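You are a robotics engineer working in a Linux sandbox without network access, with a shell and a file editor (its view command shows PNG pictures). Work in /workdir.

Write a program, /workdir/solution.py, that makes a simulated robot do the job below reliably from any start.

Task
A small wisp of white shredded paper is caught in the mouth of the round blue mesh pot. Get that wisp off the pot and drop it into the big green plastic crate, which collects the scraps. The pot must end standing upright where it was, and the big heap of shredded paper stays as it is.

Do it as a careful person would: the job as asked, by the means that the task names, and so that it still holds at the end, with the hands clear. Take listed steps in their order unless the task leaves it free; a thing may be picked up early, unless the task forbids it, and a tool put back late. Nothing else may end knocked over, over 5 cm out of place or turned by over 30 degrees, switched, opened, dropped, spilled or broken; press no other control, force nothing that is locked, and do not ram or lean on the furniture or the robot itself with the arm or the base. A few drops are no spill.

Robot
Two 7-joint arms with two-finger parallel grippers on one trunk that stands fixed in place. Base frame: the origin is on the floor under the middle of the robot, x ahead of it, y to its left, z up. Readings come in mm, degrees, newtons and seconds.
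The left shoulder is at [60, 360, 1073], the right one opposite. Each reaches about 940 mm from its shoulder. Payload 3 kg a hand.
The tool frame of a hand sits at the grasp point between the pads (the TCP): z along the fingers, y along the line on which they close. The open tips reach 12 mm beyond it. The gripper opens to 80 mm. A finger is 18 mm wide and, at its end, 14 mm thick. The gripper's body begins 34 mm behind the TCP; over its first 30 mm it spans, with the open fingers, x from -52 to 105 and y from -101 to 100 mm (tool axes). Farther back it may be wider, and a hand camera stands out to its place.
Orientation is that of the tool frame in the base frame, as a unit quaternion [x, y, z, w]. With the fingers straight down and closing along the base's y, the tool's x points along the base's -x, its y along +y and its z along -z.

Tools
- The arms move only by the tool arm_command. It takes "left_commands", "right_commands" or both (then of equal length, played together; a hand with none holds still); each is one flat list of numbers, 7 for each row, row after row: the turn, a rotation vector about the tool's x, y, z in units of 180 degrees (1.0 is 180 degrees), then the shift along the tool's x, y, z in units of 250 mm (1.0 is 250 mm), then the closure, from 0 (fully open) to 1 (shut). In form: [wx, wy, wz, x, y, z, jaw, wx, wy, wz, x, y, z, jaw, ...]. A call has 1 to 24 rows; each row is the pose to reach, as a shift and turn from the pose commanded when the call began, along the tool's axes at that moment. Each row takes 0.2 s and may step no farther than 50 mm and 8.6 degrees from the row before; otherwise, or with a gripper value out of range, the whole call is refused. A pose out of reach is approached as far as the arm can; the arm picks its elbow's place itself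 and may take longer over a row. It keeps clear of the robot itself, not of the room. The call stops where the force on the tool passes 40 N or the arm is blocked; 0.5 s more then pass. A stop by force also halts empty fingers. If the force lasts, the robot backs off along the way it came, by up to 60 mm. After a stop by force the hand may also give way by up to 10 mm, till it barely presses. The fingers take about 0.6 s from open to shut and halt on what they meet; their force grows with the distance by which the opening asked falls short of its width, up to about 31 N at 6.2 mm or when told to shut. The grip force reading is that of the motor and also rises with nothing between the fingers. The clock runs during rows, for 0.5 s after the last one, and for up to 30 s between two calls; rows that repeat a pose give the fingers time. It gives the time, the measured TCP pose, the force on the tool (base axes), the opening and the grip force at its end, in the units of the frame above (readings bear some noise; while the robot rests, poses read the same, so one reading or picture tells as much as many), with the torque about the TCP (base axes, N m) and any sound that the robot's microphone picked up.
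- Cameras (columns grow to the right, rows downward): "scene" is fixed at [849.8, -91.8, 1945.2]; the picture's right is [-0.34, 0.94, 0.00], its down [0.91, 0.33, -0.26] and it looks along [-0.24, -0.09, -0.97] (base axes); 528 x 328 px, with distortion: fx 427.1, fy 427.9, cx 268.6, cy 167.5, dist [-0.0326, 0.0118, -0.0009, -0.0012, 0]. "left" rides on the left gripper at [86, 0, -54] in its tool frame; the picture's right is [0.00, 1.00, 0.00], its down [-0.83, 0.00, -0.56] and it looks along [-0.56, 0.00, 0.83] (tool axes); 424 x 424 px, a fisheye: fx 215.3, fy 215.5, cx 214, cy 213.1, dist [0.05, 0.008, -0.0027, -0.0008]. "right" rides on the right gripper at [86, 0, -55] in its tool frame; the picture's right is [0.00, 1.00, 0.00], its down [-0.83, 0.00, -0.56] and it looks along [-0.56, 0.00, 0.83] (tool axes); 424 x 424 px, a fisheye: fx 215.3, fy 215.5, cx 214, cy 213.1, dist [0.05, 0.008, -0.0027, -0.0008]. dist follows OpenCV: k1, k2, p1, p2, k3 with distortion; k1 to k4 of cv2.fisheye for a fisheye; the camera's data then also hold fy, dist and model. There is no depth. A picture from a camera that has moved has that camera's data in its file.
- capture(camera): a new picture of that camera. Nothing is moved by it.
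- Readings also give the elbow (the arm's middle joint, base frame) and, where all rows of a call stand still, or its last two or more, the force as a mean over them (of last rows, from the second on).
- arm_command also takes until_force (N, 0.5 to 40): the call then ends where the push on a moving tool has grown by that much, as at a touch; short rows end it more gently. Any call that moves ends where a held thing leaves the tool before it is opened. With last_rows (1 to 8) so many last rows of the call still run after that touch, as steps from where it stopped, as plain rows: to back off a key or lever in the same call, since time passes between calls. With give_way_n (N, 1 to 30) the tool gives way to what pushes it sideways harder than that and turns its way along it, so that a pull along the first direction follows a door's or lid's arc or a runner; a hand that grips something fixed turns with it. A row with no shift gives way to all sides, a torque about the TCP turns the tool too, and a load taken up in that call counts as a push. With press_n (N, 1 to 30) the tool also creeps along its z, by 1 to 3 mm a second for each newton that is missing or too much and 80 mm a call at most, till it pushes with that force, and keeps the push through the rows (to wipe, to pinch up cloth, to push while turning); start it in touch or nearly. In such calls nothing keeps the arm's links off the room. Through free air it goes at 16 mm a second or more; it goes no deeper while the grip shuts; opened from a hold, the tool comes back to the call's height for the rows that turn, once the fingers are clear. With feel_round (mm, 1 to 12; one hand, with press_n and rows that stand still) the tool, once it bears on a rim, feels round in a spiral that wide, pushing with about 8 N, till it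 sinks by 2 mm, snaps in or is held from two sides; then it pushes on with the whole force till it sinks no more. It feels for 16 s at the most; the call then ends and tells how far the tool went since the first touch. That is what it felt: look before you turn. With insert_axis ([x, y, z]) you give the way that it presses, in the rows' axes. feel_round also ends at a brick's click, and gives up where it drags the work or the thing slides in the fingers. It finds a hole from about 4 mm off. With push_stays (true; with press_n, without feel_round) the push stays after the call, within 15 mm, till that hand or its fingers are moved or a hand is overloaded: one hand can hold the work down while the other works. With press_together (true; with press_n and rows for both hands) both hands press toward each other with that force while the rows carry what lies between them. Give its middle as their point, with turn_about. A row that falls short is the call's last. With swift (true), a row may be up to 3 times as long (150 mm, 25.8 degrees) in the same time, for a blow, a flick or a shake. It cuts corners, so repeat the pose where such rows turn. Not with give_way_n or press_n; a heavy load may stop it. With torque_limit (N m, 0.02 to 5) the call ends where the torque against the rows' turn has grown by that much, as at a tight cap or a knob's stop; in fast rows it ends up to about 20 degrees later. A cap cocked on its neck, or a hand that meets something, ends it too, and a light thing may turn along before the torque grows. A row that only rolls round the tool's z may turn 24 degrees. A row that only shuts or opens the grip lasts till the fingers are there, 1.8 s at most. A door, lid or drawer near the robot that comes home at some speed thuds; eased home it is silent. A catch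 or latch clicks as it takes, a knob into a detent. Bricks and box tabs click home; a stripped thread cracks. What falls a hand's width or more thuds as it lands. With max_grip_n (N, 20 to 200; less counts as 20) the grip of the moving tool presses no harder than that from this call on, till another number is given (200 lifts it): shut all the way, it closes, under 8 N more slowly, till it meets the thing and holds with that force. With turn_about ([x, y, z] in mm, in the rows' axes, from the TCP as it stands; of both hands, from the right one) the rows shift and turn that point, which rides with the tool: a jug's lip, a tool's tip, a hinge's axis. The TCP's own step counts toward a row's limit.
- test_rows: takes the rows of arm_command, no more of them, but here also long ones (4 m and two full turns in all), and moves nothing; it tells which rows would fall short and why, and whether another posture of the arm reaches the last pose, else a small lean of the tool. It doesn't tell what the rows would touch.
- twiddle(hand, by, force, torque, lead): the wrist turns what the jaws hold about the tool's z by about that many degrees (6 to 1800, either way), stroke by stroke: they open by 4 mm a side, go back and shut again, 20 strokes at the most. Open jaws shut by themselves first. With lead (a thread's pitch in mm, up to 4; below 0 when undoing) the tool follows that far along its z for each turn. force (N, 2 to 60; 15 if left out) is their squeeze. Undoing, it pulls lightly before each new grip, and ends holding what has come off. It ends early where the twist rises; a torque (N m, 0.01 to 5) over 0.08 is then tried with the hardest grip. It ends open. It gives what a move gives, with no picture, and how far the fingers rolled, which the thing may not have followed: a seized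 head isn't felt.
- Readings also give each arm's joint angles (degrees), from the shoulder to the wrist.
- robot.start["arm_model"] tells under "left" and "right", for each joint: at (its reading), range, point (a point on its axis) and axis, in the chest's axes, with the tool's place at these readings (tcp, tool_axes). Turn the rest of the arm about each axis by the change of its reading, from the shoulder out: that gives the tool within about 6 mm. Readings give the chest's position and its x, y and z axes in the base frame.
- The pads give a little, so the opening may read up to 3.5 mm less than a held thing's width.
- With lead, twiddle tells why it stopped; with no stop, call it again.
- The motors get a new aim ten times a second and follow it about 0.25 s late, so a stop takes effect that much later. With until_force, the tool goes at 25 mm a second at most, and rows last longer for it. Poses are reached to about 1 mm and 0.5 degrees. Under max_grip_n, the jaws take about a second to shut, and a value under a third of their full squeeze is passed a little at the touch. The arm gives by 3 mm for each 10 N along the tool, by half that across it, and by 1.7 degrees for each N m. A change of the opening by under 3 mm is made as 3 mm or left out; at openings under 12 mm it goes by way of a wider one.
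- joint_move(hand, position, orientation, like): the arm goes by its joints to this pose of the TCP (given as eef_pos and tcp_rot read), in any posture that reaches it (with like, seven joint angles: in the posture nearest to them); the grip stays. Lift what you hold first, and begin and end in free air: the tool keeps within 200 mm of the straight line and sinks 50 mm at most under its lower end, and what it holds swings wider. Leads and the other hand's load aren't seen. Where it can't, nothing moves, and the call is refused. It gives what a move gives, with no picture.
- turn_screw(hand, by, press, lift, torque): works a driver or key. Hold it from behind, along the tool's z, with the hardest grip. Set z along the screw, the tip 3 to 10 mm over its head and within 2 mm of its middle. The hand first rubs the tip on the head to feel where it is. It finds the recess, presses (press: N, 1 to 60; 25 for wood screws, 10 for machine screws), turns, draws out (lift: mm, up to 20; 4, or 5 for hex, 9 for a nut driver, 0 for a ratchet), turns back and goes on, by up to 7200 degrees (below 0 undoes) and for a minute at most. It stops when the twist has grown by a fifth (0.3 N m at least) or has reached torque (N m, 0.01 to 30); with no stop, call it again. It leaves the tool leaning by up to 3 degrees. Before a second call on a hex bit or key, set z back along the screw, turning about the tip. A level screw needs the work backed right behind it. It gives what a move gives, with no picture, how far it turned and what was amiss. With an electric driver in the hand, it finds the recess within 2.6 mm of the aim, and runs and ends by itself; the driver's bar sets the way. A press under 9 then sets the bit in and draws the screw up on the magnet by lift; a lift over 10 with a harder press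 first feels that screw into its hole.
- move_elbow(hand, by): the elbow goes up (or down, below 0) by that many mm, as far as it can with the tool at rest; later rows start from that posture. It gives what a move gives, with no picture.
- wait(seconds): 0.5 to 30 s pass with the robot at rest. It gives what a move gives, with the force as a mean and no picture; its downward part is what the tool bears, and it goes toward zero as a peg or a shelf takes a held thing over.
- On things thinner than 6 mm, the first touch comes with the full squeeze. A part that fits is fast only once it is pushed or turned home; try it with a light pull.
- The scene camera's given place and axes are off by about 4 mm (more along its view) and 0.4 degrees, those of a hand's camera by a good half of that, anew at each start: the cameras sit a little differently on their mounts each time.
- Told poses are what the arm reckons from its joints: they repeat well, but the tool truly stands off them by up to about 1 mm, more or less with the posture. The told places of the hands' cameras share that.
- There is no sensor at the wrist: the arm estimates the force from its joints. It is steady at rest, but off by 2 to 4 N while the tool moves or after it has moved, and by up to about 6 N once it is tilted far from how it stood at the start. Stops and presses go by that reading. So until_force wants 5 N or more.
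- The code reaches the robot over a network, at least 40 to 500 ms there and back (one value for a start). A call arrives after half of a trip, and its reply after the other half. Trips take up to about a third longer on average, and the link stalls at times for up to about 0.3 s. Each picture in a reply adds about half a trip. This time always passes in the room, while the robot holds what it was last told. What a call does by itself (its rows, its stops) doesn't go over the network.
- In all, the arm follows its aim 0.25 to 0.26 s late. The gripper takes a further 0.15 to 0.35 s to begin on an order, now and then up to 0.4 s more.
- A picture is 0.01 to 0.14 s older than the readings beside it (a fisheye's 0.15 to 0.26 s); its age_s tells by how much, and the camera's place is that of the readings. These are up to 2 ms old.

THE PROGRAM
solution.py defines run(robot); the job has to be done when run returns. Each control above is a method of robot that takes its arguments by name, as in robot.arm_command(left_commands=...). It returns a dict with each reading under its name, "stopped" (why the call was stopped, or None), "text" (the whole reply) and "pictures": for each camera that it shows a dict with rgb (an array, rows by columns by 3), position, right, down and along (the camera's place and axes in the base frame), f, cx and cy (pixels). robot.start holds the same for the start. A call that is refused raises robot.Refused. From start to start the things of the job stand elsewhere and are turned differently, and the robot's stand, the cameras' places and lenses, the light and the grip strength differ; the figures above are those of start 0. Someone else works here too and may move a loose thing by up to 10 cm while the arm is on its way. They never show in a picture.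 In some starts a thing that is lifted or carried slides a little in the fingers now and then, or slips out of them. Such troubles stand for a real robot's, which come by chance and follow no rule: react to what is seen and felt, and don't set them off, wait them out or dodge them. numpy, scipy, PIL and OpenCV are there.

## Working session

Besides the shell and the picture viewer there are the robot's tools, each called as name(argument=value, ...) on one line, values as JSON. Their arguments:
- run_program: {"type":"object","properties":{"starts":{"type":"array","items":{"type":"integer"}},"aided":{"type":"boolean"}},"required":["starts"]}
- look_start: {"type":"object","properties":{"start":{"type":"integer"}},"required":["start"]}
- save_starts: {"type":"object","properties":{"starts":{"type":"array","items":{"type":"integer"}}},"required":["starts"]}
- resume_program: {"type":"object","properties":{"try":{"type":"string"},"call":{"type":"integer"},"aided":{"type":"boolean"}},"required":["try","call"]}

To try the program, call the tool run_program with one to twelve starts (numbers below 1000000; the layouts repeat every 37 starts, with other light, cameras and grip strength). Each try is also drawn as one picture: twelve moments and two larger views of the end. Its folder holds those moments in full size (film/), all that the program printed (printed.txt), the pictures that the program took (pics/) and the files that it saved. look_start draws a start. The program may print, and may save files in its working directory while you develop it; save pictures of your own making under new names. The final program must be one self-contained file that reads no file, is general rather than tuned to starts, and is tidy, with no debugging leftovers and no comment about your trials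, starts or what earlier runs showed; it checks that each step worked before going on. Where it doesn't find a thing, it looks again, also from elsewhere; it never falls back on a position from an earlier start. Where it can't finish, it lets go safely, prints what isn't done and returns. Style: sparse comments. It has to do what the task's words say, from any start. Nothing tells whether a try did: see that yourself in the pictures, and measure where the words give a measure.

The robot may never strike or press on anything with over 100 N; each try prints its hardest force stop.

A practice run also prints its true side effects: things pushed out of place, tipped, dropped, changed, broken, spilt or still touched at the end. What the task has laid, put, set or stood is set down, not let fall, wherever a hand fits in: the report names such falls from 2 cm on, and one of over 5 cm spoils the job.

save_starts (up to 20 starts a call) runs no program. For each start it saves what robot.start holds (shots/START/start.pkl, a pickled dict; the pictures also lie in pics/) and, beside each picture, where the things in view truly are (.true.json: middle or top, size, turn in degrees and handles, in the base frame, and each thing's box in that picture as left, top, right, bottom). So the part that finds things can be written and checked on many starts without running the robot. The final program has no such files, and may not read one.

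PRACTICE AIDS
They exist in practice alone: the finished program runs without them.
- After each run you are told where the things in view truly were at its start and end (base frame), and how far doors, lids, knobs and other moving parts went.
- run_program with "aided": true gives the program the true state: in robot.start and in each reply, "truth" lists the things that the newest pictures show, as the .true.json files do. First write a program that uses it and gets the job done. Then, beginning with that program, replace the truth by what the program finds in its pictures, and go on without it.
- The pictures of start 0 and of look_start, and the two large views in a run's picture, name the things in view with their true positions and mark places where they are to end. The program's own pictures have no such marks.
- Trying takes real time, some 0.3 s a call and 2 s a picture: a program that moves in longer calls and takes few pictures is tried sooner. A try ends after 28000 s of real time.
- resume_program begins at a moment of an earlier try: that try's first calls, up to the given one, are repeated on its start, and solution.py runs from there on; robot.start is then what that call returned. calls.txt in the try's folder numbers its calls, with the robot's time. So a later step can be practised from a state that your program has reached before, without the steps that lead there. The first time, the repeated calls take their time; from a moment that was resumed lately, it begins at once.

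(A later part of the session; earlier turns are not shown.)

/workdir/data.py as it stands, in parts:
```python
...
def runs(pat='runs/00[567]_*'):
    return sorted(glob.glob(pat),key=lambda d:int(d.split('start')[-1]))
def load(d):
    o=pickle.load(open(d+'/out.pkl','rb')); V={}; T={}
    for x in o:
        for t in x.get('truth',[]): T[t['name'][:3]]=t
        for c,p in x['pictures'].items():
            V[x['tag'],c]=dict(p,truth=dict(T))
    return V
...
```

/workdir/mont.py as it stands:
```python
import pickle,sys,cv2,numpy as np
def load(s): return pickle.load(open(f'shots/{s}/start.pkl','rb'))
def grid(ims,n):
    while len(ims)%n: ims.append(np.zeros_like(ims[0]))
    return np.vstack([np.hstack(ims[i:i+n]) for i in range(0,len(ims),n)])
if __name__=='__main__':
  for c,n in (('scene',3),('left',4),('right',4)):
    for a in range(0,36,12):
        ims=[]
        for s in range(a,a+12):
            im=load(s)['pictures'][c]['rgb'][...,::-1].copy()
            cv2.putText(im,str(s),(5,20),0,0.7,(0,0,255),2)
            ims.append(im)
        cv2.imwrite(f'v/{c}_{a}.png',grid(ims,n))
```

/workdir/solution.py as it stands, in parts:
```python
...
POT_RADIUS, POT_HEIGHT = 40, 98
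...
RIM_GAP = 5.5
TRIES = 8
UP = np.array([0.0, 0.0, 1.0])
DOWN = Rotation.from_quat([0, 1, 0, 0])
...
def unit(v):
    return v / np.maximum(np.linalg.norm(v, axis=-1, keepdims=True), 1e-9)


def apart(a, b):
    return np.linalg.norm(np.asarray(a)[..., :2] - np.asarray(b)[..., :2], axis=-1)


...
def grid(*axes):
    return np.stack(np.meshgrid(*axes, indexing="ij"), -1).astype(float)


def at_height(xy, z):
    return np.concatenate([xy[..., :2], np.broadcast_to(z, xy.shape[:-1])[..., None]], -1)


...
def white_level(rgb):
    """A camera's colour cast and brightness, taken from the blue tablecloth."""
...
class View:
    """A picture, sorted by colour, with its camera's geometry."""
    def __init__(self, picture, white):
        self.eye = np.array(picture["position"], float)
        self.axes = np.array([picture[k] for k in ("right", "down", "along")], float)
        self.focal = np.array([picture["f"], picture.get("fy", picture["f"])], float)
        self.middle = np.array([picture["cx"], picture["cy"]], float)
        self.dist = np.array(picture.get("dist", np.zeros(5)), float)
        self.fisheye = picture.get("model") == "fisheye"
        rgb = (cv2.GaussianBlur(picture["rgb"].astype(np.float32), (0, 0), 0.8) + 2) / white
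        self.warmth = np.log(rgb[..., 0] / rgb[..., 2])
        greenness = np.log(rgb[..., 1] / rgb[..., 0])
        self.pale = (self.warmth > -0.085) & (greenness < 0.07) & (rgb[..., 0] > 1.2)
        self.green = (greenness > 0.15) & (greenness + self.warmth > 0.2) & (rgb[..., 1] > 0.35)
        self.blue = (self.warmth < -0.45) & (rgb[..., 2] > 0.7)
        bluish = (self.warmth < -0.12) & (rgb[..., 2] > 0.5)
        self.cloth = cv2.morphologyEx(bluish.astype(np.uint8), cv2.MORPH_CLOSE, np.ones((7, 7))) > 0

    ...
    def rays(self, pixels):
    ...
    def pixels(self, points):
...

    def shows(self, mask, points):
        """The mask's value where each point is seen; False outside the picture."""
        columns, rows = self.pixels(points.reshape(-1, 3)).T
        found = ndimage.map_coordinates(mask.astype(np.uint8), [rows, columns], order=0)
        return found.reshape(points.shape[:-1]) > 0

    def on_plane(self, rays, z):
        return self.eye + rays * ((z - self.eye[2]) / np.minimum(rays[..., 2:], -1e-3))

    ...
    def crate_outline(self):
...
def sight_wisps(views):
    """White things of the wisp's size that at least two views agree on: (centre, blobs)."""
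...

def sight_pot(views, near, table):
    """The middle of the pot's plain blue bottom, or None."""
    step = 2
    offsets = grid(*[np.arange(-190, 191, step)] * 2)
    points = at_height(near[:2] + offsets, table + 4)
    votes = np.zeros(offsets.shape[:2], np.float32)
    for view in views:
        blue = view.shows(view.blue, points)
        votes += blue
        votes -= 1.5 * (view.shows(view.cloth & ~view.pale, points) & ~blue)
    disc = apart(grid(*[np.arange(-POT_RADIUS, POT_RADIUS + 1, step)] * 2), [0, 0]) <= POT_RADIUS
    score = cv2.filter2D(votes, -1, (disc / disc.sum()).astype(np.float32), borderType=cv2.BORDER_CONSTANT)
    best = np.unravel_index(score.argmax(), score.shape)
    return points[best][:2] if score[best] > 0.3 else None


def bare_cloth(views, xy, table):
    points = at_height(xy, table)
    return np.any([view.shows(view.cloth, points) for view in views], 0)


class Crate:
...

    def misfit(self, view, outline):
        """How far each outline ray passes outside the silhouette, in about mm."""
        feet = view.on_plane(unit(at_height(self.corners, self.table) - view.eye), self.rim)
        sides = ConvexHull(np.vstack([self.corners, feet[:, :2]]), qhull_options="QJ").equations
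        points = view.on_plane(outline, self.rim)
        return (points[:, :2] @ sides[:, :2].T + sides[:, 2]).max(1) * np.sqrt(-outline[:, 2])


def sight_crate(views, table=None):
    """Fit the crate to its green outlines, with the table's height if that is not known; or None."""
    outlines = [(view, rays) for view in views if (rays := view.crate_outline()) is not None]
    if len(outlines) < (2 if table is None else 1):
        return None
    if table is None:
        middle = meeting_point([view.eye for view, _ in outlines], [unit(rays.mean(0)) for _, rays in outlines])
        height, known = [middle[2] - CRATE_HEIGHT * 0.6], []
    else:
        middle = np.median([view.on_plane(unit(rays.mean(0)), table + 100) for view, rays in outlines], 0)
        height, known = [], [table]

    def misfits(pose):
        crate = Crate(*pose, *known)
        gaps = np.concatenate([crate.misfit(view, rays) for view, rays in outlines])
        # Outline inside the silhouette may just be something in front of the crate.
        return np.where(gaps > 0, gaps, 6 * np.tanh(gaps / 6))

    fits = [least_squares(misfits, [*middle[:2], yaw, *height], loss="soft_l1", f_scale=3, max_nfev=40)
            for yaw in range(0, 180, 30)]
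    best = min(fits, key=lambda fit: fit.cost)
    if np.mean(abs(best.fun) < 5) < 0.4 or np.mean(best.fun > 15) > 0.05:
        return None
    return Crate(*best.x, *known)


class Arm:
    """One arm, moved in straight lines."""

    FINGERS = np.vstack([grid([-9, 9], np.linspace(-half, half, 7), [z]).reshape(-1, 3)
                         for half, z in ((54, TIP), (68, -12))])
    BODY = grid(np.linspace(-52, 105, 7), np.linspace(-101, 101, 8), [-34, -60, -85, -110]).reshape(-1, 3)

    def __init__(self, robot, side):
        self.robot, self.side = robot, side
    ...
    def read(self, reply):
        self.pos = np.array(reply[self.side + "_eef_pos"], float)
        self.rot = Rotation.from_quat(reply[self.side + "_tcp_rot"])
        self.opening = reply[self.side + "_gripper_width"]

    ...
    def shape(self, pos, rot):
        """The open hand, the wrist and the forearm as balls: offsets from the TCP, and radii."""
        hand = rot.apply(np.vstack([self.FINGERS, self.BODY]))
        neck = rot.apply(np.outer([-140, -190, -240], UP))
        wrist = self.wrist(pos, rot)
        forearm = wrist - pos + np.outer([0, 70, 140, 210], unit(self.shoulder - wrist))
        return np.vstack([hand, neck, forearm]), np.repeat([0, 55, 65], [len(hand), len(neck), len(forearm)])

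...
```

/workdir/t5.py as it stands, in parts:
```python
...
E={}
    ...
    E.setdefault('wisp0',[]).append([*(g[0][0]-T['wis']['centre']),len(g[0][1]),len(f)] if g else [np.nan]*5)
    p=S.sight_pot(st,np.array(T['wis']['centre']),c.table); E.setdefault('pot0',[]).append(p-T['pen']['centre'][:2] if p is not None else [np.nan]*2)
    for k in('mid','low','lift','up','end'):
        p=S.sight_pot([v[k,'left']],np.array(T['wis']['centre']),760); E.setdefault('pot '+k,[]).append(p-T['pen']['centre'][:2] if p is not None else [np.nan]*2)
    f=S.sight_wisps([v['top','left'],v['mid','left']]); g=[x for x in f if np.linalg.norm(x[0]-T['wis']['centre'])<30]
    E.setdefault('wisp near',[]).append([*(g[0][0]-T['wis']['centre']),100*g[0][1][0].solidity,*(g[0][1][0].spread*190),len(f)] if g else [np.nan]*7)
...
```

```bash
cd /workdir; python3 - <<'E'
s=open('solution.py').read()
def rep(a,b):
    global s
    assert s.count(a)==1,(s.count(a),a)
    s=s.replace(a,b)
def between(a,b,new):
    global s
    i=s.index(a); j=s.index(b,i); s=s[:i]+new+s[j:]
rep("        self.blue = (self.warmth < -0.45) & (rgb[..., 2] > 0.7)\n","")
rep("        self.warmth = np.log(rgb[..., 0] / rgb[..., 2])\n","        self.light = np.log(rgb[..., 0])\n        self.warmth = np.log(rgb[..., 0] / rgb[..., 2])\n")
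between('    def shows(self, mask','    def on_plane','''    def shows(self, layer, points):
        """The layer's value where each point is seen; zero outside the picture."""
        columns, rows = self.pixels(points.reshape(-1, 3)).T
        found = ndimage.map_coordinates(layer.astype(np.float32), [rows, columns], order=0)
        return found.reshape(points.shape[:-1]).astype(layer.dtype)

''')
between('def sight_pot','def bare_cloth','''def sight_pot(views, near, table, radius):
    """The middle of the pot's bottom, a plain blue disc on the patterned cloth; or None."""
    step = 2
    offsets = grid(*[np.arange(-radius - POT_RADIUS, radius + POT_RADIUS + 1, step)] * 2)
    points = at_height(near[:2] + offsets, table + 4)
    disc = apart(grid(*[np.arange(-POT_RADIUS, POT_RADIUS + 1, step)] * 2), [0, 0]) < POT_RADIUS - 1
    disc = (disc / disc.sum()).astype(np.float32)
    score = np.zeros(offsets.shape[:2])
    for view in views:
        clear = view.shows(~ndimage.binary_dilation(view.pale | view.green, iterations=3), points)
        light = cv2.GaussianBlur(view.shows(view.light, points), (0, 0), 1.2)
        seen, mean, square, warmth = (cv2.filter2D(clear * layer, -1, disc, borderType=cv2.BORDER_CONSTANT)
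                                      for layer in (np.float32(1), light, light ** 2, view.shows(view.warmth, points)))
        mean, square, warmth = np.array([mean, square, warmth]) / np.maximum(seen, 1e-3)
        plain = 1 - np.sqrt(np.maximum(square - mean ** 2, 0)) / PLAIN
        score += np.where((seen > 0.35) & (warmth < -0.28) & (plain > 0), plain * seen, 0)
    score[apart(offsets, [0, 0]) > radius] = 0
    best = np.unravel_index(score.argmax(), score.shape)
    return points[best][:2] if score[best] > 0.05 else None


''')
rep("TRIES = 8\n","PLAIN = 0.25\nTRIES = 8\n")
between('    def misfit(self','class Arm:','''    def misfit(self, view, outline):
        """How far each outline ray passes outside the silhouette; about mm for a near camera."""
        soles = at_height(self.centre + 0.975 * (self.corners - self.centre), self.table)
        feet = view.on_plane(unit(soles - view.eye), self.rim)
        sides = ConvexHull(np.vstack([self.corners, feet[:, :2]]), qhull_options="QJ").equations
        points = view.on_plane(outline, self.rim)
        gaps = (points[:, :2] @ sides[:, :2].T + sides[:, 2]).max(1)
        return gaps * np.sqrt(-outline[:, 2]) * 700 / (400 + np.linalg.norm(points - view.eye, axis=1))


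def sight_crate(views, table=None):
    """Fit the crate to its green outlines, with the table's height if that is not known; or None."""
    outlines = [(view, rays) for view in views if (rays := view.crate_outline()) is not None]
    if len(outlines) < (2 if table is None else 1):
        return None
    known = [] if table is None else [table]

    def misfits(pose):
        crate = Crate(*pose, *known)
        gaps = np.concatenate([crate.misfit(view, rays) for view, rays in outlines])
        # Outline inside the silhouette may just be something in front of the crate.
        return np.where(gaps > 0, gaps, 6 * np.tanh(gaps / 6))

    lowest_eye = min(view.eye[2] for view, _ in outlines)
    fits = []
    for height, yaw in product(known or lowest_eye - np.array([400, 550]), range(0, 180, 30)):
        middle = np.median([view.on_plane(unit(rays.mean(0)), height + 100) for view, rays in outlines], 0)
        start = [*middle[:2], yaw, height][:4 - len(known)]
        fit = least_squares(misfits, start, loss="soft_l1", f_scale=3, max_nfev=40)
        crate = Crate(*fit.x, *known)
        if crate.rim < lowest_eye - 30 and np.mean(abs(fit.fun) < 4) > 0.4 and np.mean(fit.fun > 15) < 0.05:
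            fits.append((fit.cost, crate))
    return min(fits, key=lambda fit: fit[0], default=(0, None))[1]


''')
open('solution.py','w').write(s)
t=open('t5.py').read()
t=t.replace("c.table); E","c.table,40); E").replace("760); E.setdefault('pot '","760,150); E.setdefault('pot '")
t=t.replace("    f=S.sight_wisps([v['top'","""    for k,vs in (('up3',[v['up','left'],v['up','scene'],v['parked','right']]),('end3',[v['end',c] for c in W]),('park3',[v['parked','scene'],v['parked','right'],v['hi','left']])):
        p=S.sight_pot(vs,np.array(T['wis']['centre']),760,150); E.setdefault('pot '+k,[]).append(p-T['pen']['centre'][:2] if p is not None else [np.nan]*2)
    for k,vs in (('over3',[v['over','left'],v['over','scene'],v['parked','right']]),('start',st),('low',[v['low','left']])):
        p=S.sight_pot(vs,np.array(T['wis']['centre'])+[-20,190,0],760,100); E.setdefault('nopot '+k,[]).append([0,0] if p is None else [np.nan]*2)
    continue
    f=S.sight_wisps([v['top'""")
open('t5.py','w').write(t)
E
time python3 t5.py 2>&1 | sed 's/np.int64//g; s/[()]//g'
```

```text
crate0 missing [] mean [ 0.2 -1.9 -0.2 -5.3  1. ] sd [2.3 2.3 0.4 2.6 0.2] min [ -4.9  -8.1  -1.1 -11.6   0.7] max [6.4 2.9 1.  3.3 1.3]
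crate up missing [] mean [-0.8 -1.1  0.   0. ] sd [3.1 3.9 0.5 0. ] min [-8.3 -9.3 -1.   0. ] max [4.7 8.2 1.5 0. ]
crate over missing [35] mean [ 0.5  0.1 -0.   0. ] sd [2.2 2.5 0.6 0. ] min [-3.5 -4.3 -0.8  0. ] max [7.2 8.2 1.3 0. ]
wisp0 missing [17, 26] mean [-2.7 -2.2  6.9  2.8  1.6] sd [3.2 2.9 6.  0.4 0.6] min [-8.4 -8.3 -6.1  2.   1. ] max [ 3.1  3.2 23.3  3.   4. ]
pot0 missing [25] mean [ 1.3 -5.7] sd [9.3 6.2] min [-38. -34.] max [16.  4.]
pot mid missing [12, 17, 23, 29, 32, 34, 35] mean [22.1 -3.4] sd [12.5  8.6] min [ -8. -28.] max [32.  4.]
pot low missing [5, 8, 12, 14, 15, 17, 28, 32, 33, 35] mean [ -0.6 -35.6] sd [3.3 7.4] min [ -6. -44.] max [ 6. -4.]
pot lift missing [2, 4, 8, 20, 22, 27, 28, 35, 36] mean [ -31.2 -102.3] sd [27.1 30.7] min [ -76. -144.] max [52.  0.]
pot up missing [] mean [-0.4  0.6] sd [1.7 1.9] min [-4. -2.] max [2. 4.]
pot end missing [] mean [-2.  -0.2] sd [2.8 2.9] min [-10.  -6.] max [4. 6.]
pot up3 missing [] mean [-0.8  1.5] sd [5.5 8.7] min [-12.  -6.] max [18. 38.]
pot end3 missing [] mean [-0.7  0.1] sd [3.3 3.5] min [-6. -8.] max [12. 10.]
pot park3 missing [] mean [-8.7  5.8] sd [30.7 43.1] min [-126.  -80.] max [ 28. 148.]
nopot over3 missing [1, 2, 3, 5, 6, 7, 9, 10, 11, 12, 13, 14, 15, 16, 17, 18, 19, 21, 22, 24, 25, 26, 29, 30, 31, 32, 35] mean [0. 0.] sd [0. 0.] min [0. 0.] max [0. 0.]
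nopot start missing [1, 2, 3, 4, 5, 6, 7, 8, 9, 10, 11, 12, 13, 14, 15, 16, 17, 18, 19, 20, 21, 22, 23, 24, 25, 26, 27, 28, 29, 30, 31, 33, 34, 35, 36] mean [0. 0.] sd [0. 0.] min [0. 0.] max [0. 0.]
nopot low missing [] mean [0. 0.] sd [0. 0.] min [0. 0.] max [0. 0.]
real	1m37.771s
user	1m36.784s
sys	0m1.136s
```

```bash
cd /workdir; cat > t7.py <<'E'
from data import load,runs,shot
import numpy as np, solution as S, cv2,sys
from mont import grid
ims=[]
R=runs()
for i in (8,25,35):
    V=load(R[i-1]); W={c:S.white_level(V['start',c]['rgb']) for c in('scene','left','right')}
    pot=np.array(V['top','left']['truth']['pen']['centre'][:2]); P=S.at_height(pot+S.grid(*[np.arange(-150,150,1.5)]*2),764.)
    rows=[[],[]]
    for k in [('start','left'),('start','scene'),('start','right'),('hi','left'),('mid','left'),('low','left'),('lift','left'),('up','left'),('end','left')]:
        x=S.View(V[k],W[k[1]]); rows[0].append(np.dstack([x.shows(V[k]['rgb'][...,j],P) for j in (2,1,0)]))
        rows[1].append(cv2.cvtColor(np.clip((x.shows(x.warmth,P)+1.1)*220,0,255).astype(np.uint8),cv2.COLOR_GRAY2BGR))
    ims+=rows[0]+rows[1]
cv2.imwrite('v/a.png',grid(ims,9))
E
python3 t7.py
```

```text
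(no output)
```

View /workdir/v/a.png

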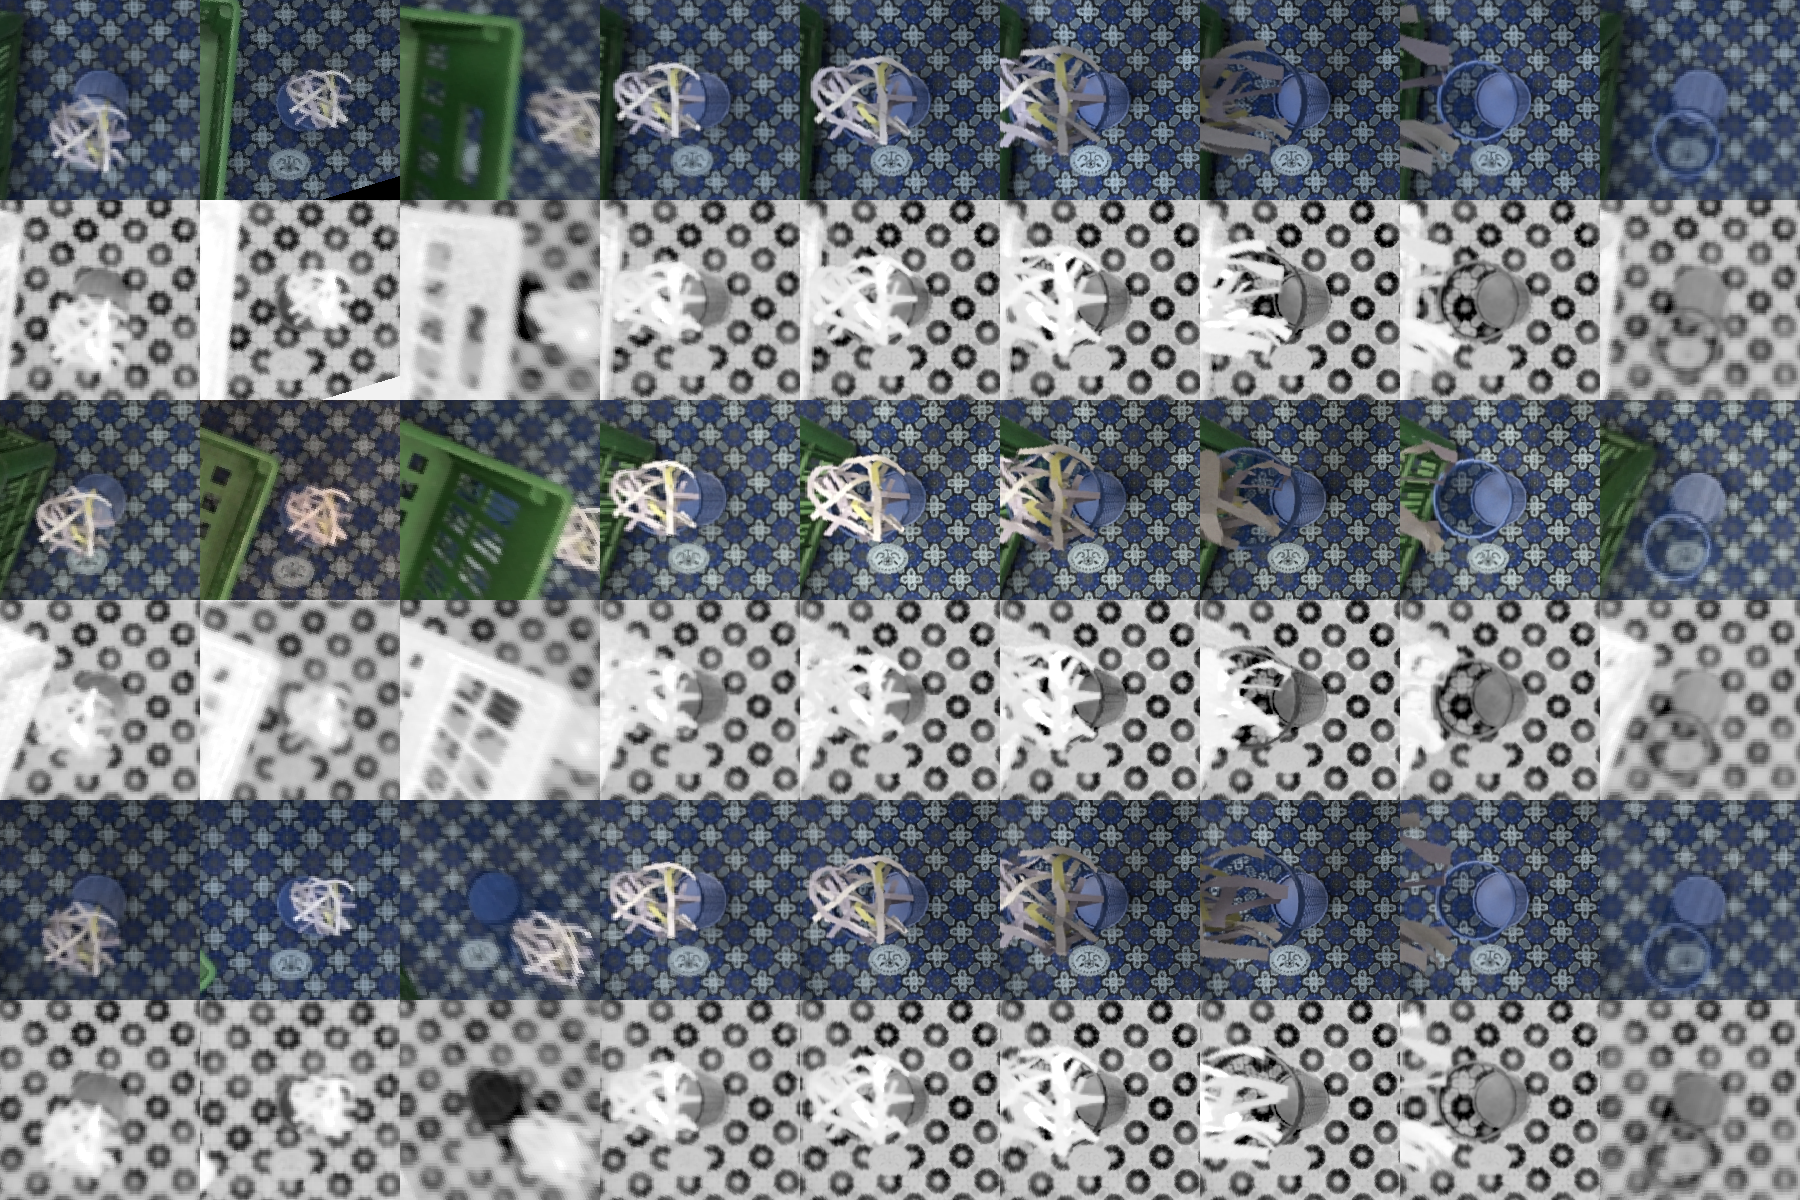

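```bash
cd /workdir; cat > t8.py <<'E'
from data import load,runs,shot
import numpy as np, solution as S, cv2,sys
np.set_printoptions(precision=2,suppress=True,linewidth=220)
R=runs(); A=[]
for i,d in enumerate(R,1):
    V=load(d); row=[]
    for c,ks in (('scene',('start','parked','up','end')),('left',('start','hi','end')),('right',('start','parked','end'))):
        w=np.log([S.white_level(V[k,c]['rgb']) for k in ks]); w=np.c_[w[:,0],w[:,0]-w[:,2]]; row+=list((w[1:]-w[0]).ravel())
    A.append(row)
    if abs(np.array(row)[1::2]).max()>0.06: print(i,np.array(row))
A=np.array(A); print(A.mean(0)); print(A.std(0))
V=load(R[24]); cv2.imwrite('v/a.png',np.hstack([V[k,'scene']['rgb'][...,::-1] for k in('start','parked','end')]))
E
python3 t8.py
```

```text
1 [ 0.04 -0.    0.04  0.01  0.03 -0.01 -0.11 -0.13  0.17 -0.01 -0.    0.15 -0.1   0.13]
2 [ 0.02  0.   -0.02  0.02  0.01 -0.01  0.01 -0.08  0.13  0.03  0.03  0.1   0.    0.09]
3 [ 0.   -0.   -0.08  0.    0.01 -0.   -0.04 -0.1   0.13 -0.    0.16  0.1   0.08  0.08]
4 [ 0.02  0.    0.02 -0.    0.03 -0.01 -0.1  -0.14  0.11 -0.01 -0.05 -0.   -0.    0.  ]
5 [ 0.16  0.01  0.15  0.01  0.15 -0.01  0.07 -0.12  0.27 -0.   -0.15  0.09 -0.11  0.07]
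6 [ 0.01 -0.    0.02  0.01  0.2  -0.   -0.2  -0.12  0.06 -0.01  0.04  0.16 -0.08  0.15]
7 [ 0.04 -0.    0.03  0.    0.05 -0.   -0.07 -0.12  0.15 -0.01  0.34  0.33  0.4   0.32]
8 [ 0.16  0.02  0.14  0.03  0.17 -0.02 -0.15 -0.13  0.09  0.    0.12  0.18 -0.02  0.14]
9 [-0.   -0.   -0.02 -0.   -0.01 -0.02 -0.22 -0.14  0.19 -0.   -0.01  0.11 -0.04  0.09]
10 [ 0.13  0.01  0.08  0.    0.18 -0.   -0.08 -0.11  0.17  0.    0.15  0.2  -0.06  0.18]
11 [ 0.05  0.01  0.04  0.02  0.09 -0.01 -0.07 -0.09  0.13  0.    0.01  0.13 -0.08  0.11]
12 [ 0.06  0.    0.06  0.    0.07 -0.01 -0.14 -0.12  0.23  0.   -0.08  0.07 -0.18  0.05]
13 [ 0.01 -0.   -0.1   0.02 -0.01 -0.01 -0.16 -0.12  0.17  0.   -0.04  0.03 -0.04  0.01]
14 [ 0.04  0.    0.06  0.    0.08  0.   -0.16 -0.12  0.13  0.   -0.05  0.03 -0.07  0.01]
15 [ 0.01  0.    0.02  0.    0.04 -0.01  0.03 -0.1   0.13 -0.    0.11  0.31  0.08  0.31]
16 [ 0.01  0.   -0.04  0.    0.04  0.   -0.11 -0.1   0.08 -0.    0.07  0.18  0.06  0.18]
17 [ 0.16  0.01  0.1   0.01  0.15 -0.   -0.08 -0.12  0.11 -0.01  0.15  0.17  0.07  0.16]
18 [ 0.12  0.    0.12  0.    0.13 -0.02 -0.08 -0.11  0.2  -0.01 -0.1   0.08 -0.14  0.05]
19 [ 0.04  0.01 -0.04  0.01  0.19  0.01 -0.1  -0.12  0.1   0.   -0.11  0.01 -0.13  0.01]
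20 [ 0.07 -0.    0.06  0.01  0.22 -0.02 -0.07 -0.12  0.19  0.01  0.13  0.13  0.15  0.13]
21 [ 0.01 -0.    0.01 -0.    0.02 -0.01 -0.06 -0.12  0.22  0.    0.    0.07 -0.02  0.06]
22 [ 0.08  0.   -0.02  0.01  0.18  0.   -0.17 -0.15 -0.09 -0.02  0.03  0.03 -0.04  0.03]
23 [ 0.22  0.01  0.08  0.    0.19 -0.   -0.19 -0.12  0.03  0.    0.03  0.19 -0.06  0.17]
24 [ 0.02 -0.    0.02 -0.    0.03 -0.01 -0.04 -0.12  0.14 -0.01 -0.09  0.09 -0.15  0.06]
25 [ 0.16  0.01  0.2  -0.    0.22 -0.01  0.02 -0.1   0.22  0.01  0.05  0.01 -0.    0.01]
26 [ 0.03 -0.    0.04 -0.01  0.06 -0.01 -0.11 -0.12  0.14 -0.01 -0.05  0.19 -0.1   0.17]
27 [ 0.   -0.   -0.12  0.03  0.02 -0.02 -0.1  -0.12  0.08 -0.01  0.49  0.2   0.49  0.2 ]
28 [ 0.21  0.01  0.19  0.01  0.23 -0.   -0.05 -0.09  0.25  0.03 -0.03  0.02 -0.1   0.01]
29 [ 0.01 -0.01 -0.08  0.01 -0.   -0.02 -0.13 -0.12  0.06 -0.01 -0.04  0.17 -0.13  0.17]
30 [ 0.01  0.   -0.03  0.01 -0.01 -0.01 -0.09 -0.1   0.22  0.03  0.02  0.02 -0.05  0.01]
31 [ 0.09  0.01  0.08  0.    0.1  -0.   -0.11 -0.11 -0.03 -0.01 -0.25  0.16 -0.25  0.15]
32 [ 0.05  0.    0.06  0.    0.06 -0.01 -0.25 -0.12  0.06 -0.01 -0.02  0.12  0.03  0.12]
33 [ 0.01  0.   -0.13  0.01  0.01 -0.   -0.12 -0.12  0.1   0.   -0.01  0.07 -0.01  0.06]
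34 [ 0.06  0.    0.08  0.    0.08 -0.01 -0.18 -0.13  0.1  -0.01 -0.    0.15  0.08  0.15]
35 [ 0.02  0.    0.02  0.01  0.03 -0.    0.13 -0.11  0.32  0.    0.1   0.13  0.01  0.11]
36 [ 0.1   0.    0.08  0.01  0.11 -0.01 -0.03 -0.12  0.2   0.   -0.16  0.05  0.01  0.06]
[ 0.06  0.    0.03  0.01  0.09 -0.01 -0.09 -0.12  0.14 -0.    0.02  0.12 -0.01  0.11]
[0.06 0.   0.08 0.01 0.08 0.01 0.08 0.01 0.08 0.01 0.13 0.08 0.14 0.08]
```

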